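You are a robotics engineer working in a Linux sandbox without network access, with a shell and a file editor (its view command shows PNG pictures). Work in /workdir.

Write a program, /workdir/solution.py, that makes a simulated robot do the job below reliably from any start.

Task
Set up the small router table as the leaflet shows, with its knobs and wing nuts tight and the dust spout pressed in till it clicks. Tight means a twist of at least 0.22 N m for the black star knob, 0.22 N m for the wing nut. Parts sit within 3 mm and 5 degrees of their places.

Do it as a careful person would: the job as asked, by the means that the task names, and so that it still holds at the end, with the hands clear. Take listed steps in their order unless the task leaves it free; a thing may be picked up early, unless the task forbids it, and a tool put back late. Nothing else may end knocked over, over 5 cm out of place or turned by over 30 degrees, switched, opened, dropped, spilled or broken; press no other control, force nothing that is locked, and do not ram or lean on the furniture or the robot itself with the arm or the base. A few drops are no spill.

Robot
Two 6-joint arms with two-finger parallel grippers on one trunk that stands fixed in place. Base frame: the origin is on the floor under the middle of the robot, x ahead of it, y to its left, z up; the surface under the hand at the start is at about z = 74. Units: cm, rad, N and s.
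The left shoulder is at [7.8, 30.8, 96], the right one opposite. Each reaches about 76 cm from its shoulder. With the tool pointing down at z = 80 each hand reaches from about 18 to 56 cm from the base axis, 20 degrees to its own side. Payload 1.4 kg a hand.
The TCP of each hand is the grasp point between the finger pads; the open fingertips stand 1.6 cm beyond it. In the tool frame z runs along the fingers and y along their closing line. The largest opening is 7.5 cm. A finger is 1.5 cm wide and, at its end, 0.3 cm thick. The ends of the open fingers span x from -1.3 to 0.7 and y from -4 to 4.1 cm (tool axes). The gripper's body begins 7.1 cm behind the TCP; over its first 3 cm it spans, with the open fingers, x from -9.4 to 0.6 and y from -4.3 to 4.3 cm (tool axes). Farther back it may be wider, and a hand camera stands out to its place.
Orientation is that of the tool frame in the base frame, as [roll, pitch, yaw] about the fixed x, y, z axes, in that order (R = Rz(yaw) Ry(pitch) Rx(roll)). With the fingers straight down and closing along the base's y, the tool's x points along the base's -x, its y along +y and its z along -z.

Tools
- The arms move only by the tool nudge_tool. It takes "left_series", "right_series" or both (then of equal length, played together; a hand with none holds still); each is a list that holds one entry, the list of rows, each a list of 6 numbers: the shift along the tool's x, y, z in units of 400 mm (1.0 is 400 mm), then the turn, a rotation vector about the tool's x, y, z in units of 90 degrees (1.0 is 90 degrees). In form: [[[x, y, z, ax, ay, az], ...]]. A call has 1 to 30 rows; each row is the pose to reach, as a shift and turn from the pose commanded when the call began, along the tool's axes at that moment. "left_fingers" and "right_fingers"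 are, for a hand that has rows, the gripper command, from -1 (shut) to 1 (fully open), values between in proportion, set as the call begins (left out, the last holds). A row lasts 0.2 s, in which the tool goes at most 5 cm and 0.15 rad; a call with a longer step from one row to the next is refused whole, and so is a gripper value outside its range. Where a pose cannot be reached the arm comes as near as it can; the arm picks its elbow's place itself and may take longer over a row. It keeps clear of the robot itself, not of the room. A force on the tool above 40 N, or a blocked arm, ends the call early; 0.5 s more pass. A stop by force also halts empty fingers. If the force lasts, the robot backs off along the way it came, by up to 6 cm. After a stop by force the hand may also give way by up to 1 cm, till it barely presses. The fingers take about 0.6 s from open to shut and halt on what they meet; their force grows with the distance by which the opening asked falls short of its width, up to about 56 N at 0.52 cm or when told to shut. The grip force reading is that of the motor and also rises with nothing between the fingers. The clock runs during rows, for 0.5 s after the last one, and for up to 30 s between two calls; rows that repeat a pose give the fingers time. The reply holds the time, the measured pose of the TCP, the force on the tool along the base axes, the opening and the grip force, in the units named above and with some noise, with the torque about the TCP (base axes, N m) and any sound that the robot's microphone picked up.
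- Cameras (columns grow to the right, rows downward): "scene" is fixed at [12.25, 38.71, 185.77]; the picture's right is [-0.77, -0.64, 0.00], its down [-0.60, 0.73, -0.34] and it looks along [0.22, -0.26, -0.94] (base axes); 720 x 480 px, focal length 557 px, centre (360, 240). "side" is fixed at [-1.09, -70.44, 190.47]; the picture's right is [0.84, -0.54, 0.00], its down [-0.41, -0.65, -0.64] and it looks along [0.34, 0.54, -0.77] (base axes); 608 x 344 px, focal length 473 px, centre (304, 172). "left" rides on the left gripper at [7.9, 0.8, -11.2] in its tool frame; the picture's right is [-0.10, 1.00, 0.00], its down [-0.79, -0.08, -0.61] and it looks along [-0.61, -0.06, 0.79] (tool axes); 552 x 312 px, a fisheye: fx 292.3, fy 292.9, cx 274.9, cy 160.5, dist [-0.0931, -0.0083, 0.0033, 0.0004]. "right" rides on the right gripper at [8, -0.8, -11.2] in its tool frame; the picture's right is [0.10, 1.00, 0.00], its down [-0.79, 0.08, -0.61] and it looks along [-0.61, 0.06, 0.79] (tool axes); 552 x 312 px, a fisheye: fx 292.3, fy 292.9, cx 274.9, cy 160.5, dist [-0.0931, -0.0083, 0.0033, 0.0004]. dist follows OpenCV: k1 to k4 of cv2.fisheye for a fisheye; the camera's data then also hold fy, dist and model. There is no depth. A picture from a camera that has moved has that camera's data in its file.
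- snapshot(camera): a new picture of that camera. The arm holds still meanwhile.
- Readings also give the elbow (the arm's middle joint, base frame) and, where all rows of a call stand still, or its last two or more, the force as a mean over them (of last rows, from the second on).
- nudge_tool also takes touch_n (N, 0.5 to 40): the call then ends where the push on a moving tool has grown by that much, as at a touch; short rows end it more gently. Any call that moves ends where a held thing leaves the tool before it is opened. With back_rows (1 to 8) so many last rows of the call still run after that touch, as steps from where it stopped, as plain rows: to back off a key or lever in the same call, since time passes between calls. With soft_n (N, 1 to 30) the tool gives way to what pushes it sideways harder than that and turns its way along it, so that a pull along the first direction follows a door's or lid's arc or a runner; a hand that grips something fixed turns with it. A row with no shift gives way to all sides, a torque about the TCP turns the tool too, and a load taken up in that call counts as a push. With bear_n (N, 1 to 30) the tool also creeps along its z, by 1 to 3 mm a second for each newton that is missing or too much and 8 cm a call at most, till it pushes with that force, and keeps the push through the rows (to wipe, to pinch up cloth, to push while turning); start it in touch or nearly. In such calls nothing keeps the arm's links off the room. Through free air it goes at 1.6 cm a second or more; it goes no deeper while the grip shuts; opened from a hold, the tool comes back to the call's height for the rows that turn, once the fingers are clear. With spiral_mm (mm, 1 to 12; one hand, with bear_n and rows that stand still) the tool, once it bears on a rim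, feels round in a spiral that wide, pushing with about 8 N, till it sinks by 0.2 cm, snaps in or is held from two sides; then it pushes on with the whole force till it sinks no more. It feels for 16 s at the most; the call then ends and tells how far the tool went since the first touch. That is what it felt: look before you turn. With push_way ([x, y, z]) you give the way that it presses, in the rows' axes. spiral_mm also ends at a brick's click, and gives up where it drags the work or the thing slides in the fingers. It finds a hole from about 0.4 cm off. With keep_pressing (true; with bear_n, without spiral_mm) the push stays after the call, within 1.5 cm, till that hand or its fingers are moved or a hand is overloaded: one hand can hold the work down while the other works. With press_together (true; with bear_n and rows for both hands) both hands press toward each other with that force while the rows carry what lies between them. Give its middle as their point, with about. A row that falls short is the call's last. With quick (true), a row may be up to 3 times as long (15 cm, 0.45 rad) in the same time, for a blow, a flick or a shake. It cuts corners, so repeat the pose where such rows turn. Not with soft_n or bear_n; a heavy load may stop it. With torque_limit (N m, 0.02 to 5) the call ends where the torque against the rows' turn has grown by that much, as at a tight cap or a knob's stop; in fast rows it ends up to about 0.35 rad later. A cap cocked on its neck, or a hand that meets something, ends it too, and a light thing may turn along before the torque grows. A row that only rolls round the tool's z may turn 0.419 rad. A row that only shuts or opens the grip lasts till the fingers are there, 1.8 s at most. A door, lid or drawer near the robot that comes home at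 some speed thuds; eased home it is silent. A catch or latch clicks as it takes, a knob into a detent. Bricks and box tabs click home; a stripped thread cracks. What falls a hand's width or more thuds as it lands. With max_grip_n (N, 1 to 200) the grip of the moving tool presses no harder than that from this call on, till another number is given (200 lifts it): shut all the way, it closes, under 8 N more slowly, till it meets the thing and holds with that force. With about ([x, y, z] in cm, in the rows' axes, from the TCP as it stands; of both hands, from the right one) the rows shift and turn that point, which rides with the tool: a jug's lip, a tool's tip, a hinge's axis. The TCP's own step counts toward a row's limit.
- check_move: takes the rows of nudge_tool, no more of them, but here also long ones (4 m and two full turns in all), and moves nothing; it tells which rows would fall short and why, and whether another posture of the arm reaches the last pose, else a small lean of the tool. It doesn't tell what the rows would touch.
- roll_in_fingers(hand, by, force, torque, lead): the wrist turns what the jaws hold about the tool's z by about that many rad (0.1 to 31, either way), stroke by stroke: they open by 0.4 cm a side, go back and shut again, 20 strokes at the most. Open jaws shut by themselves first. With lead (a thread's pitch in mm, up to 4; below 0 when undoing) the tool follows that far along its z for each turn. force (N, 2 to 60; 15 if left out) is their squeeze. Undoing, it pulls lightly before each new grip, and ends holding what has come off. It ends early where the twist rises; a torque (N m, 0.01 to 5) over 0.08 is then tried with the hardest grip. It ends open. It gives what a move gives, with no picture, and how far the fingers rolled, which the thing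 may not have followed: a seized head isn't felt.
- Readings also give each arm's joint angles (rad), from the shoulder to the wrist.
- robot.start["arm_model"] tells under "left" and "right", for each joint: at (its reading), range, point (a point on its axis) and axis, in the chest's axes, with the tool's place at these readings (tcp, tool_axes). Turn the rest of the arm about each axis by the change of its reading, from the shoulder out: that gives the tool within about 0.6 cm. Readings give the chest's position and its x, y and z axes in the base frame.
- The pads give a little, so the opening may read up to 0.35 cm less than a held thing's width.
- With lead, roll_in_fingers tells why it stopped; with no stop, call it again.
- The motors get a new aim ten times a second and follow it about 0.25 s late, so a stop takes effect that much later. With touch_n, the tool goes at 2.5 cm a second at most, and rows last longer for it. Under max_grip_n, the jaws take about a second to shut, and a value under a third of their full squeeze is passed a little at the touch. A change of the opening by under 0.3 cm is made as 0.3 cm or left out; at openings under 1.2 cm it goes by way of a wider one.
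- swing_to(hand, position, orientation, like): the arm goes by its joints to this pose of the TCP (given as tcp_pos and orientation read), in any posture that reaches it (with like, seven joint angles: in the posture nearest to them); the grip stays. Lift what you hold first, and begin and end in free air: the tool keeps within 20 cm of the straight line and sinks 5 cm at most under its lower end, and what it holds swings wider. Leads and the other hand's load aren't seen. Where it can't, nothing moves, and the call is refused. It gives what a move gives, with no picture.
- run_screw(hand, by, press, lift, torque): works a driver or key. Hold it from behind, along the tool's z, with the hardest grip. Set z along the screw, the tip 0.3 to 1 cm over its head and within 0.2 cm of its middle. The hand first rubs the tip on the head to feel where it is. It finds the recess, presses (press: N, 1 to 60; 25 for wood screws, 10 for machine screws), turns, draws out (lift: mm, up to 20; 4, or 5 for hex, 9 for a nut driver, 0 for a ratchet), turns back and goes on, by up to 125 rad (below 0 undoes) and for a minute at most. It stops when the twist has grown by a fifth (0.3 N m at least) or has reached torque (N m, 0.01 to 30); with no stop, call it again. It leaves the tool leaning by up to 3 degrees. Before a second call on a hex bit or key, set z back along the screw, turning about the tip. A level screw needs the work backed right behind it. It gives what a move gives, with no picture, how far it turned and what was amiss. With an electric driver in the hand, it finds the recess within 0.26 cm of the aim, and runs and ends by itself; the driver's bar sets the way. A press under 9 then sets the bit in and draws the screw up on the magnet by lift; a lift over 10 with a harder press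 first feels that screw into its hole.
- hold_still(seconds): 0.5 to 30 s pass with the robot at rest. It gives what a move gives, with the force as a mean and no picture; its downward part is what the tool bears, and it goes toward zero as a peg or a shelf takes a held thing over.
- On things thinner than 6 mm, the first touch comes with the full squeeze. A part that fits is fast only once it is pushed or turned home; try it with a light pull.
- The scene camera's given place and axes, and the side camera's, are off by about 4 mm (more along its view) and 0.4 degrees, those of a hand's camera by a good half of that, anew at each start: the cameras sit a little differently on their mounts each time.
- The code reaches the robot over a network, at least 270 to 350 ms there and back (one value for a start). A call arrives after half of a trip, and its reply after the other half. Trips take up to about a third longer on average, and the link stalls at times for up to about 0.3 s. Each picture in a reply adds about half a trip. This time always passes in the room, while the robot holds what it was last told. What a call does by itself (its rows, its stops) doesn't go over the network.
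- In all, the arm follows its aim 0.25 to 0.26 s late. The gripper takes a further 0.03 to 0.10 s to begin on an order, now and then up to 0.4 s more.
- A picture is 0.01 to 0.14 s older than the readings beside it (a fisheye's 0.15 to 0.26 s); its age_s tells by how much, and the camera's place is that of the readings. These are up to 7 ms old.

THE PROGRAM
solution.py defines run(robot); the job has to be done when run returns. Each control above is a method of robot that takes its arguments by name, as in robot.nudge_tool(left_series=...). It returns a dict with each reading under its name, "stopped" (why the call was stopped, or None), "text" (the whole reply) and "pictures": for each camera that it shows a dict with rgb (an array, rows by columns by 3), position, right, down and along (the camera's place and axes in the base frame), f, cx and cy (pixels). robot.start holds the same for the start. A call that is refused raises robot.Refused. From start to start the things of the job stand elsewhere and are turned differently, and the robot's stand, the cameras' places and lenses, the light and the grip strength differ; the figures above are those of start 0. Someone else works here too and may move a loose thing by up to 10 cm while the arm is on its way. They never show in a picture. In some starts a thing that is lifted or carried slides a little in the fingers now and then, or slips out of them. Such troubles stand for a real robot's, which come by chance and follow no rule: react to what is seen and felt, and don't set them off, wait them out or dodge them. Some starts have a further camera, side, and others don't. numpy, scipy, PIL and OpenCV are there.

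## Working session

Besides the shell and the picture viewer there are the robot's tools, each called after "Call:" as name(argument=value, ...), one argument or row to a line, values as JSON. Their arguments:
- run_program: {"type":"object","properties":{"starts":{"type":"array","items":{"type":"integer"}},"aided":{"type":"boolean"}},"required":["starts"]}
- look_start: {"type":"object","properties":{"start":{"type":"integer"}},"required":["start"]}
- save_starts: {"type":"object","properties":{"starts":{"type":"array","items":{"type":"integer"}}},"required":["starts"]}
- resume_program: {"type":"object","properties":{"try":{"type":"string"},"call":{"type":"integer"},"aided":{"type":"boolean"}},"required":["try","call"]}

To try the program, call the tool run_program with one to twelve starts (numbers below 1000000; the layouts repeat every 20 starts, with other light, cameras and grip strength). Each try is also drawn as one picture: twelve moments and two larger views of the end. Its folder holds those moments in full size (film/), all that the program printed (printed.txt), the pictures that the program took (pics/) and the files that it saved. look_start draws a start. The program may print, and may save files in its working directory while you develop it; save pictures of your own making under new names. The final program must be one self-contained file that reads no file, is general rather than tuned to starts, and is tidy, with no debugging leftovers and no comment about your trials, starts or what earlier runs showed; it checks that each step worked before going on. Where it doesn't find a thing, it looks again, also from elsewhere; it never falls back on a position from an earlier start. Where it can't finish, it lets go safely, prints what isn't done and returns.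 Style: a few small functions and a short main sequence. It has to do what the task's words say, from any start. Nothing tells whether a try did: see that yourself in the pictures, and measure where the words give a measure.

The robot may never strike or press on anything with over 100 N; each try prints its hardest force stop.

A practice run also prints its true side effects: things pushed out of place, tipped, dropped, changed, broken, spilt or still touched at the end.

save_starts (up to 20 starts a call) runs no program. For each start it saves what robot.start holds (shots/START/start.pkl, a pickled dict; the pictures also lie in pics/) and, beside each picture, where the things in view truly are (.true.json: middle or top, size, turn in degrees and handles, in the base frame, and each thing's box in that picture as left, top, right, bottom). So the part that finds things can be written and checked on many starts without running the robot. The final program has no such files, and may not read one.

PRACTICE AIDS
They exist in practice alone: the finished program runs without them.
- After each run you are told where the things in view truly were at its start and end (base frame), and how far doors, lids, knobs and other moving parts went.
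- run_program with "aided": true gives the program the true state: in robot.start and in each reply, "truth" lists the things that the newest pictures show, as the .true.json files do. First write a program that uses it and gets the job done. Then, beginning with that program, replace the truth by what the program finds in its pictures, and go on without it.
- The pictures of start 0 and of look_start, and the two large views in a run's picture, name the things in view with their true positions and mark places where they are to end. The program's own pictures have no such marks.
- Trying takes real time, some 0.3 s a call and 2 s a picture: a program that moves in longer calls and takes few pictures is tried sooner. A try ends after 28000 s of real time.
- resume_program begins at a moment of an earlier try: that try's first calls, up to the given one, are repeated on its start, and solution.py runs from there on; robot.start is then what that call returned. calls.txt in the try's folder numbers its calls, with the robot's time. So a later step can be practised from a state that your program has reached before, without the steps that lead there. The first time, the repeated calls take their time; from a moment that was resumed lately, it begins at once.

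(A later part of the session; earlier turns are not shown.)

Call:
run_program(
  starts=[97,84,85,80,89,95,86,82,93,99,98,81],
  aided=true,
)

```text
start 97: the program ran to its end; ended at 3087 s after 1180 calls; force stops 0; side effects: none; picture: runs/039_start97/film.png
truly, at the start (base frame, cm): small router table middle [54.5, 14.5, 79.6], turned -89.0 degrees; router fence middle [52.9, 37.8, 76.4], turned -2.0 degrees; orange bit guard middle [54.5, -14.9, 75.3], turned -20.0 degrees; red stop block middle [72.4, -22.7, 75.8], turned -175.0 degrees; wooden riser middle [46.7, 46.8, 74.6], turned 176.0 degrees; yellow featherboard middle [69.2, 54.7, 74.6], turned 151.0 degrees; thick white washer middle [39.7, 10.3, 74.4], turned -80.0 degrees; thick white washer middle [47.9, -14.7, 74.4], turned 116.0 degrees; black dust spout middle [55.1, 58.9, 75.9], turned 66.0 degrees; black star knob middle [40.4, -13.5, 75.3], turned -11.0 degrees; wing nut middle [42.5, -33.3, 74.7], turned 21.0 degrees; black star knob middle [66.9, -32.6, 75.3], turned -107.0 degrees; wing nut middle [51.9, -28.3, 74.7], turned 110.0 degrees
truly, at the end (base frame, cm): small router table middle [44.0, 26.5, 79.6], turned -87.0 degrees; router fence middle [49.3, 26.9, 84.6], turned -87.0 degrees; orange bit guard middle [44.0, 26.6, 87.6], turned -86.0 degrees; red stop block middle [40.1, 38.8, 82.8], turned -86.0 degrees; wooden riser middle [36.3, 26.0, 82.8], turned -87.0 degrees; yellow featherboard middle [37.5, 26.2, 84.0], turned -87.0 degrees; thick white washer middle [51.8, 16.0, 83.8], turned 24.0 degrees; black dust spout middle [49.2, 26.9, 87.2], turned -41.0 degrees; black star knob middle [51.8, 16.0, 85.5], turned -33.0 degrees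; wing nut middle [36.6, 22.6, 85.7], turned 58.0 degrees; black star knob middle [50.5, 37.9, 85.5], turned -32.0 degrees; wing nut middle [36.2, 29.6, 85.7], turned 102.0 degrees

start 84: the program ran to its end; ended at 3277 s after 1129 calls; force stops 0; side effects: rt wing1 is still touched; rt wing1 does not stay where it was left; picture: runs/039_start84/film.png
truly, at the start (base frame, cm): small router table middle [51.5, 16.6, 79.6], turned -91.0 degrees; router fence middle [48.6, 41.9, 76.4], turned -5.0 degrees; orange bit guard middle [37.5, -27.2, 75.3], turned -175.0 degrees; red stop block middle [45.1, -14.0, 75.8], turned 114.0 degrees; wooden riser middle [40.9, 63.3, 74.6], turned 109.0 degrees; yellow featherboard middle [50.7, 60.2, 74.6], turned -88.0 degrees; thick white washer middle [57.0, -27.6, 74.4], turned -100.0 degrees; thick white washer middle [36.1, 19.5, 74.4], turned 126.0 degrees; black dust spout middle [65.9, 56.3, 75.9], turned -128.0 degrees; black star knob middle [48.7, -20.9, 75.3], turned -116.0 degrees; wing nut middle [38.6, -12.5, 74.7], turned 2.0 degrees; black star knob middle [41.3, -4.5, 75.3], turned 2.0 degrees; wing nut middle [40.9, -21.7, 74.7], turned 91.0 degrees
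truly, at the end (base frame, cm): small router table middle [39.0, 42.5, 79.6], turned -92.0 degrees; router fence middle [44.4, 42.3, 84.6], turned -92.0 degrees; orange bit guard middle [37.5, -27.2, 75.3], turned -175.0 degrees; red stop block middle [45.1, -14.0, 75.8], turned 114.0 degrees; wooden riser middle [31.4, 42.9, 82.8], turned 88.0 degrees; yellow featherboard middle [32.6, 42.8, 84.0], turned -92.0 degrees; thick white washer middle [45.8, 31.2, 83.8], turned 87.0 degrees; thick white washer middle [46.6, 53.1, 83.8], turned 98.0 degrees; black dust spout middle [44.3, 42.3, 87.2], turned 65.0 degrees; black star knob middle [46.7, 53.2, 85.5], turned -41.0 degrees; wing nut middle [31.3, 39.3, 85.7], turned 98.0 degrees; black star knob middle [45.7, 31.2, 85.5], turned 22.0 degrees; wing nut middle [31.4, 46.1, 87.4], turned -94.0 degrees; green hose plug middle [35.5, 84.4, 74.7], turned 90.0 degrees

start 85: the program ran to its end; ended at 2779 s after 1058 calls; force stops 0; side effects: none; picture: runs/039_start85/film.png
truly, at the start (base frame, cm): small router table middle [46.9, 14.6, 79.6], turned -91.0 degrees; router fence middle [52.7, 44.1, 76.4], turned 16.0 degrees; orange bit guard middle [49.0, -24.0, 75.3], turned 162.0 degrees; red stop block middle [64.0, -16.7, 75.4], turned -139.0 degrees; wooden riser middle [40.0, 66.8, 74.6], turned 121.0 degrees; yellow featherboard middle [50.6, 60.9, 74.6], turned 76.0 degrees; thick white washer middle [36.7, -21.1, 74.4], turned -146.0 degrees; thick white washer middle [43.2, -11.3, 74.4], turned 144.0 degrees; black dust spout middle [66.4, 59.8, 75.9], turned -80.0 degrees; black star knob middle [37.6, -7.9, 75.3], turned 1.0 degrees; wing nut middle [30.4, 8.1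, 74.7], turned 87.0 degrees; black star knob middle [61.0, -27.3, 75.3], turned -76.0 degrees; wing nut middle [72.1, -11.5, 74.7], turned -131.0 degrees
truly, at the end (base frame, cm): small router table middle [42.0, 22.9, 79.6], turned -103.0 degrees; router fence middle [47.2, 21.7, 84.6], turned -103.0 degrees; orange bit guard middle [42.1, 22.9, 87.6], turned -103.0 degrees; red stop block middle [41.7, 35.8, 82.8], turned 77.0 degrees; wooden riser middle [34.5, 24.6, 82.8], turned -103.0 degrees; yellow featherboard middle [35.7, 24.4, 84.0], turned -103.0 degrees; thick white washer middle [51.5, 32.0, 83.8], turned -106.0 degrees; thick white washer middle [46.5, 10.5, 83.8], turned 128.0 degrees; black dust spout middle [47.1, 21.7, 87.2], turned 132.0 degrees; black star knob middle [46.5, 10.5, 85.5], turned -112.0 degrees; wing nut middle [33.8, 21.2, 85.7], turned 86.0 degrees; black star knob middle [51.5, 32.0, 85.5], turned -52.0 degrees; wing nut middle [35.4, 28.1, 85.7], turned 76.0 degrees

start 80: the program ran to its end; ended at 2480 s after 980 calls; force stops 0; side effects: none; picture: runs/039_start80/film.png
truly, at the start (base frame, cm): small router table middle [46.2, 12.2, 79.6], turned -87.0 degrees; router fence middle [43.1, 36.5, 76.4], turned 0.0 degrees; orange bit guard middle [55.1, -30.9, 75.3], turned 141.0 degrees; red stop block middle [37.9, -12.8, 75.8], turned -45.0 degrees; wooden riser middle [34.7, 46.6, 74.6], turned -21.0 degrees; yellow featherboard middle [51.5, 57.9, 74.6], turned 5.0 degrees; thick white washer middle [44.7, -14.5, 74.4], turned -84.0 degrees; thick white washer middle [69.5, -16.1, 74.4], turned -118.0 degrees; black dust spout middle [61.8, 51.1, 75.9], turned 178.0 degrees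; black star knob middle [37.5, -27.6, 75.3], turned 117.0 degrees; wing nut middle [37.4, -19.2, 74.7], turned 59.0 degrees; black star knob middle [45.5, -31.2, 75.3], turned -180.0 degrees; wing nut middle [30.5, -14.4, 74.7], turned 149.0 degrees
truly, at the end (base frame, cm): small router table middle [48.5, 13.5, 79.6], turned -90.0 degrees; router fence middle [53.9, 13.4, 84.6], turned -90.0 degrees; orange bit guard middle [48.5, 13.4, 87.6], turned -90.0 degrees; red stop block middle [45.3, 26.0, 82.8], turned -90.0 degrees; wooden riser middle [40.9, 13.5, 82.8], turned 90.0 degrees; yellow featherboard middle [42.1, 13.5, 84.0], turned -90.0 degrees; black dust spout middle [53.8, 13.4, 87.2], turned 176.0 degrees; black star knob middle [55.7, 2.5, 85.5], turned 81.0 degrees; wing nut middle [40.9, 17.0, 85.7], turned 100.0 degrees; black star knob middle [55.7, 24.5, 85.5], turned -38.0 degrees; wing nut middle [40.9, 10.0, 85.7], turned 101.0 degrees; green hose plug middle [30.5, 79.4, 74.7], turned 90.0 degrees

start 89: the program ran to its end; ended at 2403 s after 953 calls; force stops 0; side effects: none; picture: runs/039_start89/film.png
truly, at the start (base frame, cm): small router table middle [45.7, 23.7, 79.6], turned -87.0 degrees; router fence middle [42.8, 46.6, 76.4], turned 0.0 degrees; orange bit guard middle [37.9, -19.2, 75.3], turned -109.0 degrees; red stop block middle [42.3, -11.2, 75.8], turned -16.0 degrees; wooden riser middle [30.4, 67.4, 74.6], turned 104.0 degrees; yellow featherboard middle [42.1, 60.6, 74.6], turned 18.0 degrees; thick white washer middle [48.8, 3.7, 74.4], turned -135.0 degrees; thick white washer middle [30.7, -17.9, 74.4], turned 79.0 degrees; black dust spout middle [62.8, 64.7, 75.9],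 turned -138.0 degrees; black star knob middle [36.7, -0.9, 75.3], turned -154.0 degrees; wing nut middle [32.9, -8.5, 74.7], turned 175.0 degrees; black star knob middle [51.9, -22.8, 75.3], turned 81.0 degrees; wing nut middle [66.5, -16.8, 74.7], turned 25.0 degrees
truly, at the end (base frame, cm): small router table middle [41.9, 44.4, 79.6], turned -61.0 degrees; router fence middle [46.6, 46.9, 84.6], turned -61.0 degrees; orange bit guard middle [41.9, 44.4, 87.6], turned -61.0 degrees; red stop block middle [33.1, 53.8, 82.8], turned 119.0 degrees; wooden riser middle [35.2, 40.7, 82.8], turned -61.0 degrees; yellow featherboard middle [36.3, 41.3, 84.0], turned -61.0 degrees; thick white washer middle [53.5, 38.2, 83.8], turned 119.0 degrees; thick white washer middle [42.9, 57.5, 83.8], turned 138.0 degrees; black dust spout middle [46.5, 46.9, 87.3], turned 39.0 degrees; black star knob middle [53.5, 38.2, 85.5], turned 170.0 degrees; wing nut middle [36.9, 37.7, 85.7], turned 121.0 degrees; black star knob middle [42.9, 57.5, 85.5], turned 171.0 degrees; wing nut middle [33.5, 43.8, 85.7], turned 115.0 degrees

start 95: the program ran to its end; ended at 3358 s after 1205 calls; force stops 0; side effects: rt wing1 on the floor; picture: runs/039_start95/film.png
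truly, at the start (base frame, cm): small router table middle [44.7, 17.4, 79.6], turned -87.0 degrees; router fence middle [43.0, 53.1, 76.4], turned 87.0 degrees; orange bit guard middle [36.4, -8.5, 75.3], turned 84.0 degrees; red stop block middle [63.6, -11.3, 75.8], turned -61.0 degrees; wooden riser middle [31.8, 43.3, 74.6], turned 110.0 degrees; yellow featherboard middle [58.9, 66.5, 74.6], turned -29.0 degrees; thick white washer middle [60.9, -17.5, 74.4], turned -35.0 degrees; thick white washer middle [29.4, -5.9, 74.4], turned -77.0 degrees; black dust spout middle [67.3, 46.4, 75.9], turned 67.0 degrees; black star knob middle [41.6, -18.7, 75.3], turned 76.0 degrees; wing nut middle [41.1, -4.2, 74.7], turned -21.0 degrees; black star knob middle [52.4, -28.0, 75.3], turned 98.0 degrees; wing nut middle [42.8, -11.6, 74.7], turned -110.0 degrees; router table leaflet middle [69.3, 17.0, 96.3], turned -90.0 degrees
truly, at the end (base frame, cm): small router table middle [39.5, 16.4, 79.6], turned -101.0 degrees; router fence middle [44.8, 15.4, 84.6], turned -101.0 degrees; orange bit guard middle [40.5, -26.0, 75.3], turned 112.0 degrees; red stop block middle [63.6, -11.3, 75.8], turned -61.0 degrees; wooden riser middle [32.0, 17.9, 82.8], turned 80.0 degrees; yellow featherboard middle [33.2, 17.6, 84.0], turned -100.0 degrees; thick white washer middle [48.6, 25.9, 83.8], turned -53.0 degrees; thick white washer middle [44.6, 4.2, 83.8], turned -7.0 degrees; black dust spout middle [52.2, -2.4, 75.9], turned 102.0 degrees; black star knob middle [44.6, 4.3, 85.5], turned 70.0 degrees; wing nut middle [31.4, 14.4, 85.7], turned 68.0 degrees; black star knob middle [48.6, 25.9, 85.5], turned 73.0 degrees; router table leaflet middle [70.4, 16.9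, 96.3], turned -90.0 degrees

start 86: the program ran to its end; ended at 2568 s after 1011 calls; force stops 0; side effects: none; picture: runs/039_start86/film.png
truly, at the start (base frame, cm): small router table middle [50.3, 14.7, 79.6], turned 91.0 degrees; router fence middle [48.2, 40.6, 76.4], turned -174.0 degrees; orange bit guard middle [39.8, -34.1, 75.3], turned 66.0 degrees; red stop block middle [64.4, -18.9, 75.4], turned -38.0 degrees; wooden riser middle [44.6, 52.9, 74.6], turned 171.0 degrees; yellow featherboard middle [65.6, 58.3, 74.6], turned 130.0 degrees; thick white washer middle [34.4, -17.8, 74.4], turned -42.0 degrees; thick white washer middle [52.6, -32.5, 74.4], turned 151.0 degrees; black dust spout middle [72.5, 42.9, 75.9], turned 57.0 degrees; black star knob middle [42.3, -23.1, 75.3], turned 125.0 degrees; wing nut middle [63.6, -7.5, 74.7], turned -82.0 degrees; black star knob middle [44.9, -10.8, 75.3], turned 164.0 degrees; wing nut middle [36.7, -6.5, 74.7], turned 13.0 degrees
truly, at the end (base frame, cm): small router table middle [44.4, 22.1, 79.6], turned 92.0 degrees; router fence middle [39.2, 21.8, 84.6], turned 92.0 degrees; orange bit guard middle [44.5, 22.0, 87.6], turned 92.0 degrees; red stop block middle [48.2, 9.7, 82.8], turned -88.0 degrees; wooden riser middle [52.0, 22.3, 82.8], turned 93.0 degrees; yellow featherboard middle [50.8, 22.4, 84.0], turned 92.0 degrees; thick white washer middle [37.7, 10.9, 83.8], turned 68.0 degrees; black dust spout middle [39.3, 21.8, 87.2], turned -149.0 degrees; black star knob middle [37.7, 10.8, 85.5], turned -37.0 degrees; wing nut middle [52.2, 18.9, 85.7], turned -106.0 degrees; black star knob middle [36.8, 32.8, 85.5], turned -159.0 degrees; wing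 nut middle [51.9, 25.9, 85.7], turned -77.0 degrees; green hose plug middle [35.5, 79.4, 74.7], turned 90.0 degrees

start 82: the program ran to its end; ended at 979 s after 250 calls; force stops 0; side effects: none; picture: runs/039_start82/film.png
truly, at the start (base frame, cm): small router table middle [35.3, 16.8, 79.6], turned -92.0 degrees; router fence middle [37.6, 41.8, 76.4], turned 1.0 degrees; orange bit guard middle [53.3, -17.9, 76.1], turned -151.0 degrees; red stop block middle [29.1, -7.8, 75.8], turned -37.0 degrees; wooden riser middle [37.3, 71.4, 74.6], turned -172.0 degrees; yellow featherboard middle [48.4, 62.1, 74.6], turned -158.0 degrees; thick white washer middle [51.4, 10.4, 74.4], turned -52.0 degrees; thick white washer middle [22.3, -4.4, 74.4], turned -9.0 degrees; black dust spout middle [61.8, 56.2, 75.9], turned 148.0 degrees; black star knob middle [37.0, -11.2, 75.3], turned -117.0 degrees; wing nut middle [51.4, -29.5, 74.7], turned -52.0 degrees; black star knob middle [32.1, -19.6, 75.3], turned 45.0 degrees; wing nut middle [25.6, -18.3, 74.7], turned 177.0 degrees
truly, at the end (base frame, cm): small router table middle [35.1, 13.3, 79.6], turned -90.0 degrees; router fence middle [40.4, 13.3, 84.6], turned -90.0 degrees; orange bit guard middle [53.3, -17.9, 76.1], turned -151.0 degrees; red stop block middle [47.9, 46.0, 75.8], turned 0.0 degrees; wooden riser middle [37.3, 71.4, 74.6], turned -172.0 degrees; yellow featherboard middle [48.4, 62.1, 74.6], turned -158.0 degrees; thick white washer middle [51.5, 19.7, 74.4], turned -39.0 degrees; thick white washer middle [42.3, 2.3, 83.8], turned -77.0 degrees; black dust spout middle [61.8, 56.2, 75.9], turned 148.0 degrees; black star knob middle [37.0, -11.2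, 75.3], turned -117.0 degrees; wing nut middle [51.4, -29.5, 74.7], turned -52.0 degrees; black star knob middle [32.1, -19.6, 75.3], turned 45.0 degrees; wing nut middle [25.6, -18.3, 74.7], turned 177.0 degrees; router table leaflet middle [64.3, 17.0, 96.3], turned -90.0 degrees

start 93: the program ran to its end; ended at 2641 s after 1054 calls; force stops 0; side effects: none; picture: runs/039_start93/film.png
truly, at the start (base frame, cm): small router table middle [55.0, 26.7, 79.6], turned -95.0 degrees; router fence middle [63.8, 60.4, 76.4], turned 90.0 degrees; orange bit guard middle [44.4, -10.7, 75.3], turned -128.0 degrees; red stop block middle [45.1, 1.6, 75.8], turned -111.0 degrees; wooden riser middle [49.4, 71.3, 74.6], turned -6.0 degrees; yellow featherboard middle [47.0, 55.1, 74.6], turned 78.0 degrees; thick white washer middle [48.1, -4.4, 74.4], turned -146.0 degrees; thick white washer middle [47.2, -19.4, 74.4], turned 118.0 degrees; black dust spout middle [38.4, 50.3, 75.9], turned -11.0 degrees; black star knob middle [38.3, 21.9, 75.3], turned 29.0 degrees; wing nut middle [54.4, -16.6, 74.7], turned -95.0 degrees; black star knob middle [53.1, 3.9, 75.3], turned 48.0 degrees; wing nut middle [57.9, -10.2, 74.7], turned -126.0 degrees
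truly, at the end (base frame, cm): small router table middle [42.8, 21.1, 79.6], turned -93.0 degrees; router fence middle [48.0, 20.8, 84.6], turned -93.0 degrees; orange bit guard middle [42.8, 21.1, 87.6], turned -93.0 degrees; red stop block middle [40.3, 33.8, 82.8], turned 87.0 degrees; wooden riser middle [35.2, 21.6, 82.8], turned -93.0 degrees; yellow featherboard middle [36.3, 21.4, 84.0], turned -93.0 degrees; thick white washer middle [49.3, 9.7, 83.8], turned -174.0 degrees; thick white washer middle [50.5, 31.7, 83.8], turned -63.0 degrees; black dust spout middle [47.9, 20.8, 87.2], turned 102.0 degrees; black star knob middle [49.4, 9.7, 85.5], turned -40.0 degrees; wing nut middle [35.4, 25.0, 85.7], turned -93.0 degrees; black star knob middle [50.6, 31.7, 85.5], turned 83.0 degrees; wing nut middle [35.0, 18.1, 85.7], turned 97.0 degrees

start 99: the program ran to its end; ended at 505 s after 166 calls; force stops 0; side effects: none; picture: runs/039_start99/film.png
truly, at the start (base frame, cm): small router table middle [49.7, 26.0, 79.6], turned -93.0 degrees; router fence middle [65.2, 56.0, 76.4], turned 177.0 degrees; orange bit guard middle [65.8, -2.4, 75.3], turned -162.0 degrees; red stop block middle [54.8, -21.7, 75.8], turned 53.0 degrees; wooden riser middle [33.0, 33.5, 74.6], turned 104.0 degrees; yellow featherboard middle [40.2, 59.5, 74.6], turned -109.0 degrees; thick white washer middle [73.8, -9.8, 74.4], turned 7.0 degrees; thick white washer middle [32.4, -23.8, 74.4], turned 42.0 degrees; black dust spout middle [50.2, 71.4, 75.9], turned -153.0 degrees; black star knob middle [40.5, -2.0, 75.3], turned 1.0 degrees; wing nut middle [35.5, 4.2, 74.7], turned 157.0 degrees; black star knob middle [49.3, -11.0, 75.3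], turned 176.0 degrees; wing nut middle [66.2, -9.5, 74.7], turned -168.0 degrees
truly, at the end (base frame, cm): small router table middle [42.1, 27.7, 79.6], turned -94.0 degrees; router fence middle [43.4, 29.3, 84.6], turned -100.0 degrees; orange bit guard middle [65.8, -2.4, 75.3], turned -162.0 degrees; red stop block middle [54.8, -21.7, 75.8], turned 53.0 degrees; wooden riser middle [47.3, 53.6, 74.6], turned 90.0 degrees; yellow featherboard middle [40.2, 59.5, 74.6], turned -109.0 degrees; thick white washer middle [73.8, -9.8, 74.4], turned 7.0 degrees; thick white washer middle [32.4, -23.8, 74.4], turned 42.0 degrees; black dust spout middle [50.2, 71.4, 75.9], turned -153.0 degrees; black star knob middle [40.5, -2.0, 75.3], turned 1.0 degrees; wing nut middle [35.5, 4.2, 74.7], turned 157.0 degrees; black star knob middle [49.3, -11.0, 75.3], turned 176.0 degrees; wing nut middle [66.2, -9.5, 74.7], turned -168.0 degrees; router table leaflet middle [74.3, 22.0, 96.3], turned -90.0 degrees

start 98: the program ran to its end; ended at 2548 s after 992 calls; force stops 0; side effects: none; picture: runs/039_start98/film.png
truly, at the start (base frame, cm): small router table middle [39.0, 23.4, 79.6], turned -88.0 degrees; router fence middle [38.1, 46.6, 76.4], turned 3.0 degrees; orange bit guard middle [53.5, -5.8, 76.1], turned -158.0 degrees; red stop block middle [61.8, -15.3, 75.8], turned 21.0 degrees; wooden riser middle [35.5, 66.8, 74.6], turned 112.0 degrees; yellow featherboard middle [49.7, 69.8, 74.6], turned -92.0 degrees; thick white washer middle [23.1, 20.7, 74.4], turned 99.0 degrees; thick white washer middle [37.1, -12.8, 74.4], turned -142.0 degrees; black dust spout middle [50.4, 57.8, 75.9], turned 76.0 degrees; black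 star knob middle [25.2, 1.6, 75.3], turned -88.0 degrees; wing nut middle [24.6, -24.2, 74.7], turned -160.0 degrees; black star knob middle [28.6, -6.1, 75.3], turned -175.0 degrees; wing nut middle [37.3, -0.8, 74.7], turned 80.0 degrees; router table leaflet middle [64.3, 22.0, 96.3], turned -90.0 degrees
truly, at the end (base frame, cm): small router table middle [42.9, 25.4, 79.6], turned -90.0 degrees; router fence middle [48.2, 25.4, 84.6], turned -90.0 degrees; orange bit guard middle [42.9, 25.4, 87.6], turned -90.0 degrees; red stop block middle [39.5, 37.9, 82.8], turned -89.0 degrees; wooden riser middle [35.2, 25.4, 82.8], turned -90.0 degrees; yellow featherboard middle [36.4, 25.4, 84.0], turned -90.0 degrees; black dust spout middle [48.1, 25.4, 87.2], turned -179.0 degrees; black star knob middle [50.1, 14.5, 85.5], turned -99.0 degrees; wing nut middle [35.2, 28.9, 85.7], turned 100.0 degrees; black star knob middle [50.0, 36.5, 85.5], turned -98.0 degrees; wing nut middle [35.3, 21.9, 85.7], turned -96.0 degrees; green hose plug middle [25.5, 89.4, 74.7], turned 90.0 degrees

start 81: the program ran to its end; ended at 2294 s after 896 calls; force stops 0; side effects: none; picture: runs/039_start81/film.png
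truly, at the start (base frame, cm): small router table middle [40.1, 22.8, 79.6], turned -84.0 degrees; router fence middle [48.1, 49.9, 76.4], turned -4.0 degrees; orange bit guard middle [37.5, -5.2, 75.3], turned 0.0 degrees; red stop block middle [36.1, -15.1, 75.8], turned 18.0 degrees; wooden riser middle [34.2, 70.9, 74.6], turned 80.0 degrees; yellow featherboard middle [44.8, 60.7, 74.6], turned 8.0 degrees; thick white washer middle [56.2, 4.7, 74.4], turned -142.0 degrees; thick white washer middle [27.7, -11.3, 74.4], turned -96.0 degrees; black dust spout middle [58.3, 73.1, 75.9], turned -10.0 degrees; black star knob middle [42.7, -19.2, 75.3], turned -57.0 degrees; wing nut middle [44.9, -5.2, 74.7], turned 139.0 degrees; black star knob middle [30.9, -23.3, 75.3], turned -96.0 degrees; wing nut middle [64.8, -8.4, 74.7], turned 108.0 degrees
truly, at the end (base frame, cm): small router table middle [40.5, 27.0, 79.6], turned -82.0 degrees; router fence middle [45.7, 27.7, 84.6], turned -82.0 degrees; orange bit guard middle [40.4, 27.0, 87.6], turned -82.0 degrees; red stop block middle [35.4, 38.9, 82.8], turned 98.0 degrees; wooden riser middle [32.9, 25.8, 82.8], turned -82.0 degrees; yellow featherboard middle [34.1, 26.0, 84.0], turned -82.0 degrees; thick white washer middle [45.9, 38.9, 83.8], turned 31.0 degrees; thick white washer middle [49.1, 17.2, 83.8], turned 8.0 degrees; black dust spout middle [45.6, 27.7, 87.2], turned -139.0 degrees; black star knob middle [46.0, 38.9, 85.5], turned 92.0 degrees; wing nut middle [33.5, 22.4, 85.7], turned -73.0 degrees; black star knob middle [49.2, 17.2, 85.5], turned 151.0 degrees; wing nut middle [32.4, 29.3, 85.7], turned -83.0 degrees
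```

```bash
cd /workdir; ls runs | tail -15; for d in runs/039*; do echo == $d; grep -h "TROUBLE\|HALT\|END\|STOP\|INJECT\|GAVE" $d/log.txt|cut -c1-200; done
```

```text
038_start72
038_start76
038_start77
039_start80
039_start81
039_start82
039_start84
039_start85
039_start86
039_start89
039_start93
039_start95
039_start97
039_start98
039_start99
== runs/039_start80
[460 1181] STOP {'stopped': 'stopped in row 18 (left hand): the held thing left the tool; the commanded pose is now the measured one', 'stopped in row 18 (left hand)': 'the held thing left the tool; t
[461 1182] TROUBLE the left arm was stopped
[499 1257] INJECT ghost
[507 1284] STOP {'stopped': 'stopped in row 6 (left hand): the arm was blocked; the commanded pose is now the measured one', 'stopped in row 6 (left hand)': 'the arm was blocked; the commanded pose is
[508 1284] TROUBLE the left arm was stopped
[980 2480] END real 3219 cpu 119
== runs/039_start81
[896 2294] END real 3065 cpu 104
== runs/039_start82
[190 573] TROUBLE the washer is out of reach
[199 632] TROUBLE the washer is out of reach
[206 686] TROUBLE the washer is out of reach
[214 742] TROUBLE the washer is out of reach
[223 799] TROUBLE the washer is out of reach
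[232 857] TROUBLE the washer is out of reach
[241 917] TROUBLE the washer is out of reach
[250 979] TROUBLE the washer is out of reach
[250 979] HALT troubles
[250 979] END real 1686 cpu 714
== runs/039_start84
[62 164] INJECT hide [35.57 18.97 74.4 ]
[235 739] TROUBLE the washer is out of reach
[339 1136] TROUBLE the washer is out of reach
[532 1761] TROUBLE no washer is to be found
[1129 3277] HALT time
[1129 3277] END real 3902 cpu 499
== runs/039_start85
[1058 2779] END real 3514 cpu 157
== runs/039_start86
[1011 2568] END real 3308 cpu 108
== runs/039_start89
[819 2092] INJECT ghost
[953 2402] END real 3350 cpu 90
== runs/039_start93
[1054 2641] END real 3420 cpu 135
== runs/039_start95
[581 1439] INJECT ghost
[592 1468] TROUBLE the table is not where it should be
[624 1562] TROUBLE the nut is not where it was
[678 1708] STOP {'stopped': 'stopped in row 12 (left hand): the held thing left the tool; the commanded pose is now the measured one', 'heard': 'thud', 'stopped in row 12 (left hand)': 'the held thing
[679 1709] TROUBLE the left arm was stopped
[1031 2711] TROUBLE the nut is not where it was
[1154 3162] TROUBLE the table is not where it should be
[1205 3358] HALT time
[1205 3358] END real 3900 cpu 395
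== runs/039_start97
[75 183] INJECT hide [39.77  9.76 74.4 ]
[292 800] TROUBLE no washer is to be found
[1180 3087] END real 3724 cpu 232
== runs/039_start98
[992 2548] END real 3230 cpu 112
== runs/039_start99
[63 184] STOP {'stopped': 'stopped in row 6 (left hand): the held thing left the tool; the commanded pose is now the measured one', 'stopped in row 6 (left hand)': 'the held thing left the tool; the c
[64 185] TROUBLE the left arm was stopped
[73 212] TROUBLE the table is not where it was
[115 336] TROUBLE the table is not where it was
[135 394] TROUBLE there is no free way for the left arm
[143 423] TROUBLE there is no free way for the left arm
[151 452] TROUBLE there is no free way for the left arm
[158 476] TROUBLE the table is not where it was
[166 504] TROUBLE there is no free way for the left arm
[166 504] HALT troubles
[166 504] END real 602 cpu 74
```

```bash
cd /workdir; cat src/j_hand.py
```

```text
# ---------------------------------------------------------------- moving things about

def approach(shop, arm, part, G, width):
    """Puts the open fingers round a part for grasp G, looking at it on the way."""
    travel(shop, arm, hands_at(part, part.T, G) @ shift(z=-4), width + LEAD)
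    for back in (4, 2.2):
        arm.arrive(hands_at(part, part.T, G) @ shift(z=-back), 1)
        sight_part(shop, arm, part)
    if arm.solve(hands_at(part, part.T, G))[2] > .45:
        arm.press(shift(z=-.1) @ hands_at(part, part.T, G), speed=1)
    arm.arrive(hands_at(part, part.T, G), .65)


def back_off(arm, opening):
    arm.grip(opening)
    arm.line(arm.hand() @ shift(z=-4), 1.5)


def seize(shop, arm, part, G, width):
    approach(shop, arm, part, G, width)
    arm.grip(0)
    log('grip', part.name, arm.width, rd(arm))  #dev
    if arm.width < .6 or abs(arm.width - width) > dict(nut=1.1, block=.35).get(part.name, .55):
        part.score = -1
        back_off(arm, width + LEAD)
        raise Trouble(f'the fingers missed the {part.name}')
    aimed = between(np.eye(4), inv(arm.hand()) @ part.T @ G)
    part.origin, sunk = part.T, (width - arm.width) * abs(G[2, 1])  # a finger may sink between a nut's wings
    part.gripped = part.T = shift(aimed[0], 0, aimed[2]) @ turn(Y, aimed[4]) @ inv(G) @ shift(z=sunk / 2)
    shop.things.remove(part)
    arm.held = part


def pick(shop, arm, part, G, width):
    seize(shop, arm, part, G, width)
    arm.line(shift(z=2) @ arm.hand() @ shift(z=-1), 1.5)
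    sight_held(arm, arm.look())


def release(shop, arm):
    part, opening = arm.held, arm.width + 1.3
    part.T, arm.held = arm.hand() @ part.T, None
    shop.things.append(part)
    back_off(arm, opening)


def put(shop, arm, T):
    """Sets the held part down on the bench."""
    part = arm.held
    travel(shop, arm, shift(z=2) @ T @ inv(part.T) @ shift(z=-1))
    with suppress(Trouble):
        sight_held(arm, arm.look())
    arm.line(shift(z=.6) @ T @ inv(part.T), 1.5)
    arm.press(shift(z=-.15) @ T @ inv(part.T))
    release(shop, arm)
    part.T = level(part.T, T)


def rolled(part, steps):
    """So much of these steps as goes across a lying round part: it rolls, and only half as far."""
    across = np.cross(part.T[:3, 2], Z) * (len(part.kind.spins) > 6)
    return (steps @ across)[..., None] * across


def stroke(part, step, hold):
    """The fingertips' way in drawing a part by this step: over the start, start, end, over the end. With hold, they press
    on its top, so much of the way from the middle of its bulk to its leading edge; without, they set down behind it."""
    bulk, rolls = max(part.body.corners, key=lambda corners: ConvexHull(corners).volume), rolled(part, step)
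    middle, way, outline = at(part.T, bulk.mean(0)) - rolls / 4, unit(step - rolls), at(part.T, part.body.edges[:, :3])
    if hold is None:
        end = np.r_[(middle + way * ((outline - middle) @ way).min() + step)[:2], max(outline[:, 2].min(), outline[:, 2].max() - 1.5)]
        start = end - step - 1.5 * way
    else:
        columns = middle + np.arange(0, 16, .5)[:, None, None] * way + np.arange(5, -1, -.05)[:, None] * Z
        hits = part.gaps(columns) < 0
        column = int(hold * hits.any(1).argmin())
        start = columns[column, hits[column].argmax()]
        end = start + step
    over = (outline[:, 2].max() + .6 - start[2]) * Z
    return shift(*np.array([start + over, start, end, end + over]).T)


def in_the_way(shop, mover, gaps, margin, stuck=None):
    """For the ways that a thing may be drawn, given a function for its gaps to another thing along each (way, moment):
    what the things in each way cost, and these things."""
    blocking = {thing: near.min(1) < np.minimum(margin, near[:, 0] - .1) for thing in shop.others(mover) for near in [gaps(thing)]}
    costs = sum(blocked * (5 if thing in shop.loose() and thing.name != 'fence' and thing is not stuck else 999) for thing, blocked in blocking.items())
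    return costs, lambda way: [thing for thing in blocking if blocking[thing][way]]


def drag_tool(arm, tips, opening, things):
    """The cost and the pose of the hand, from its fingertips, with which they go this way most easily."""
    rolls, leans, sides = combinations(np.arange(-6, 7) * .3, np.arange(-1, 22) * .06, np.arange(-3, 4) * .25)
    tools = turn(Z, arm.bearing(tips[1, :3, 3]) + sides) @ turn(Y, -leans) @ DOWN @ turn(Z, rolls)
    tools = tools @ shift(*np.tanh(5 * tools[:, 2, :2].T) * [[.55], [.3 + opening / 2]], -1.5)  # the tips' lower corner bears
    q = arm.solve(np.array([tips[0] @ tools @ shift(z=-4), tips[1:3].mean(0) @ tools, *tips[1:, None] @ tools]))
    chosen = np.isfinite(strain(q).sum(0))
    edgewise = 10 * tools[:, 2, 0] ** 2 * (not opening)  # shut fingers that press with their edge slip off
    q, cost = q[:, chosen], (leans ** 2 + sides ** 2 + .1 * rolls ** 2 + edgewise)[chosen] + arm.dislike(q[2, chosen])
    gap, bench = clearances(arm, q, gripper_balls(opening), things, 1)
    cost += (strain(q) + np.where((gap < 0) | (bench < -.15), np.inf, (1 - gap) ** 2)).sum(0)
    return (cost.min(), tools[chosen][cost.argmin()]) if len(cost) else (np.inf, None)


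def best_drag(shop, arm, part):
    """A step along the bench that makes the part easier to take: its cost, the step, how to hold the part, the hand's
    pose from its fingertips, and the parts in the way."""
    steps = at(turn(Z, np.arange(32) * pi / 16), np.outer([2.6, *range(4, 23, 2)], X)).reshape(-1, 3)
    steps = steps[norm(rolled(part, steps), axis=1) < 2.7]
    ways, gains = at(part.T, part.body.edges[::7, :3]) + steps[:, None, None] * np.linspace(0, 1, 9)[:, None, None], steps - rolled(part, steps) / 2
    costs, blocking = in_the_way(shop, part, lambda thing: thing.gaps(ways).min(2), .5)
    costs = costs + grasp_costs(arm, part, shift(*gains.T) @ part.T, shop.others(part), grasps(part))[0].min((1, 2)).clip(0, 5)
    costs += .3 * (arm.distance(part.middle() + gains) - 46).clip(0) + .05 * norm(steps, axis=1)
    costs += 999 * (inside(shop.bench, ways[:, -1]).min(1) < min(.5, inside(shop.bench, ways[0, 0]).min()))
    slippery = 8 * (part.name in ('knob', 'nut', 'guard'))
    holds = {None: 999 * (norm(rolled(part, np.eye(3))) > .5), .2: 1.5 + slippery, .7: 3 + slippery}
    for cost, k, hold in sorted(((cost + poor, k, hold) for k, cost in enumerate(costs) for hold, poor in holds.items()), key=lambda way: way[0])[:400]:
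        step = steps[k] * min(1, (5 if holds[None] else 8) / norm(steps[k]))
        effort, tool = drag_tool(arm, stroke(part, step, hold), 0 if hold else 1, shop.others(part, *blocking(k)))
        if cost + effort < 999:
            log('drag', part.name, arm.name, step, 'hold', hold, 'cost', cost.round(1), effort.round(1), [t.name for t in blocking(k)], 'lean', np.degrees(np.arccos(-tool[2, 2])).round())  #dev
            return cost + effort, step, hold, tool, blocking(k)
    return np.inf,


def drag(shop, part):
    """Draws a part along the bench with the fingertips, after clearing its way. Gives it as it is seen then."""
    cost, *plan = min(((*best_drag(shop, arm, part), arm) for arm in shop.arms if arm.distance(part.middle()) < 80), key=lambda plan: plan[0], default=[np.inf])
    if cost == np.inf:
        if part.on_top() or not bring_table(shop, part):
            raise Trouble(f'the {part.name} is out of reach')
        return examine(shop, part)
    step, hold, tool, blocking, arm = plan
    if blocking:
        stow(shop, blocking[0], [Thing(part.name, shift(*step * k + [x, y, 0]) @ part.T) for k in (0, 1, 2) for x, y in ring(3, n=4)])
        return examine(shop, part)
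    travel(shop, arm, stroke(part, step, hold)[0] @ tool @ shift(z=-4), .01 if hold else 1)
    arm.arrive(stroke(part, step, hold)[0] @ tool @ shift(z=-4), 1)
    sight_part(shop, arm, part)
    (above, start, end, after), before, weight = stroke(part, step, hold) @ tool, part.middle(), (5 if hold else 1.5) * Z
    arm.line(above, 1)
    arm.press(start, -weight)
    posture = arm.q
    log('pressed', between(start, arm.hand()) * [10, 10, 10, 1e3, 1e3, 1e3], rd(arm))  #dev
    arm.press(end, .7 * weight[2] * unit(step) - weight, .8)
    log('drawn', (arm.hand() @ inv(tool) - end @ inv(tool))[:3, 3] * 10, rd(arm))  #dev
    arm.line(shift(z=2) @ arm.hand() @ shift(z=-3) if hold else after, 1)
    part.T = shift(*step - rolled(part, step) / 2) @ part.T
    part = examine(shop, part)
    log('dragged', step, part and part.middle() - before)  #dev
    if part and (part.middle() - before) @ step < .25 * step @ step:
        arm.spurned.append(posture)
    return part


def carry(shop, part, place, keep_off=()):
    """Takes the part toward its place on the table, and leaves it in the left hand once it is held fit to go there.
    Gives the place as the part is turned. Without a place, the part goes to a free spot."""
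    name = part.name
    for _ in range(15):
        goal = None if place is None else shop.table.T @ place
        leg = first_leg(shop, part, goal, keep_off)
        if leg is None:
            part = free(shop, part, goal)
        else:
            arm, G, width, target, last = leg
            pick(shop, arm, part, G, width)
            if last:
                return inv(shop.table.T) @ target
            put(shop, arm, target)
            part = examine(shop, part)
        if part is None:
            raise Trouble(f'the {name} is lost from sight')
        if leg and goal is None:
            return None
    raise Trouble(f'the {name} did not get where it should')


def free(shop, part, goal):
    """For a part with no way to its goal: moves a neighbour or the table if that is in the way, or else drags the part.
    Gives the part as it is seen then."""
    near = sorted(set(shop.loose()) - {part}, key=lambda thing: part.gaps(thing.middle(), 20))[:3 * (goal is not None)]
    for count, neighbour in enumerate(near, 1):
        leg = first_leg(shop, part, goal, ignored=near[:count])
        if leg:
            stow(shop, neighbour, [Thing(part.name, shift(x, y) @ T) for T in (part.T, leg[3]) for x, y in ring(4, n=6)])
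            return examine(shop, part)
    if not part.on_top() and first_leg(shop, part, goal, ignored=[shop.table]) and bring_table(shop, part):
        return examine(shop, part)
    return drag(shop, part)


def stow(shop, part, keep_off):
    shop.stowed += 1
    if shop.stowed > 9:
        raise Trouble('too much is in the way')
    part = examine(shop, part)
    if part:
        carry(shop, part, None, keep_off)


def hauled(T, handles, steps):
    """The poses that the table goes through as these handles are drawn by these steps; it trails behind."""
    poses = [T @ shift(*0 * handles.T)]
    for _ in range(6):
        arms = (poses[-1][:, :3, :3] @ handles[..., None])[..., 0] * [1, 1, 0]
        angles, pivots = np.cross(arms, steps / 6)[:, 2] / (16 ** 2 + (arms ** 2).sum(1)), poses[-1][:, :3, 3] + arms
        poses.append(shift(*(pivots + steps / 6).T) @ turn(Z, angles) @ shift(*-pivots.T) @ poses[-1])
    return np.stack(poses, 1)


def best_haul(shop, cramped):
    """How to draw the table so that the next places come within the left arm's reach, and a cramped part gets room:
    the handle, its step, the table's poses and the parts in the way. None if there is no need, or no way."""
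    arm, table, names = shop.arms[0], shop.table, [name for name, _ in shop.steps]
    reach = np.array([dict(fence=56, guard=56, block=56, nut=48).get(name, 49) for name in names])
    fence_first = 'fence' in names and all(first_leg(shop, fence, table.T @ FENCE) for fence in shop.named('fence'))
    places, soon = [place[:3, 3] for _, place in shop.steps], 1 if fence_first else None
    if (arm.distance(at(table.T, places)) < reach)[:soon].all() and not cramped:
        return None
    handles = HANDLES[['riser' in names] * 2 + [names.count('washer') > 1, 'washer' in names, 'spout' not in names]]
    k, ways, lengths = combinations(np.arange(len(handles)), np.arange(36) * pi / 18, np.arange(0, 19, 2))
    handles, steps = handles[k], lengths[:, None] * turn(Z, ways)[:, :3, 0]
    poses = hauled(table.T, handles, steps)
    rim, distances = at(poses, table.body.edges[:216:4, :3] - 7.6 * Z), arm.distance(at(poses[:, -1], places))
    beyond = (distances - reach + 2).clip(0)
    cost = lengths / 4 + 3 * beyond[:, :soon].sum(1) + .5 * beyond.sum(1) + (arm.distance(at(table.T, handles)) - 52).clip(0)
    cost += (1 - inside(shop.bench, rim[:, -1]).min(1)).clip(0) ** 3 / 4 + 20 * poses[:, -1, 0, 0] ** 2
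    cost += 3 * (25.5 - distances).clip(0).sum(1)  # the camera needs room by the shoulder
    if cramped:
        room = (abs(at(inv(poses[:, -1]), [cramped.middle()])[:, 0, :2]) - [16, 11]).max(1)
        cost += 4 * (8 - room).clip(0) + 20 * (3 - room).clip(0)
    clearing, blocking = in_the_way(shop, table, lambda thing: thing.gaps(rim).min(2), 2, cramped)
    best = (cost + clearing).argmin()
    log('haul', handles[best], steps[best], 'cost', cost[best].round(1), 'far', beyond[best].round(), 'yaw', np.degrees(between(table.T, poses[best, -1])[5]).round(), 'edge', inside(shop.bench, rim[best, -1]).min().round(1), [t.name for t in blocking(best)])  #dev
    if lengths[best]:
        return handles[best], steps[best], poses[best], blocking(best)


def haul(shop, point, step):
    """Draws the table by the stud or the spout at this point of it."""
    arm, handle = shop.arms[0], Thing('stud' if point[0] else 'spout', shop.table.T @ shift(*point))
    choice = grasps(handle)
    bare = shop.table.without(lambda corners: norm(corners.mean(0)[:2] - point[:2]) < .1)
    costs = grasp_costs(arm, handle, handle.T[None], shop.others(shop.table) + [bare], choice)[1, 0]
    costs += strain(arm.solve(shift(*step) @ handle.T @ handle.kind.spins[:, None] @ choice[0]))
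    if np.isinf(costs.min()):
        raise Trouble('the table cannot be taken hold of')
    spin, g = np.unravel_index(costs.argmin(), costs.shape)
    G, opening = handle.kind.spins[spin] @ choice[0][g], choice[1][g] + 2.2
    travel(shop, arm, hands_at(handle, handle.T, G) @ shift(z=-4), opening)
    if sight_table(shop, arm, arm.look(), .3) is None:
        raise Trouble('the table is not where it was')
    start = hands_at(handle, shop.table.T @ shift(*point), G)
    arm.line(start, 1)
    arm.grip(0)
    log('stud', arm.width)  #dev
    for force in (7, 13, 19):
        arm.press(shift(*step) @ start, force * unit(step), 1)
        log('hauled', between(shift(*step) @ start, arm.hand()) * [10, 10, 10, 1e3, 1e3, 1e3], rd(arm))  #dev
        if between(start, arm.hand())[:3] @ unit(step) > norm(step) - .6:
            break
    arm.relax()
    shop.table.T = hauled(shop.table.T, point[None], between(start, arm.hand())[None, :3] * [1, 1, 0])[0, -1]
    back_off(arm, opening)


def bring_table(shop, cramped=None):
    """Draws the table nearer, or away from a cramped part, if need be; its way is cleared first. Tells whether it moved."""
    before = shop.table.T
    for _ in range(6):
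        plan = best_haul(shop, cramped)
        if plan is None:
            break
        handle, step, poses, blocking = plan
        if blocking:
            stow(shop, blocking[0], [Thing('table', T @ shift(x, y)) for T in poses[2::2] for x, y in ring(2, n=4)])
            continue
        haul(shop, handle, step)
        if not look_at_table(shop, shop.arms[0], 1):
            raise Trouble('the table is not where it should be')
    return norm(between(before, shop.table.T)[:2]) > 1
```

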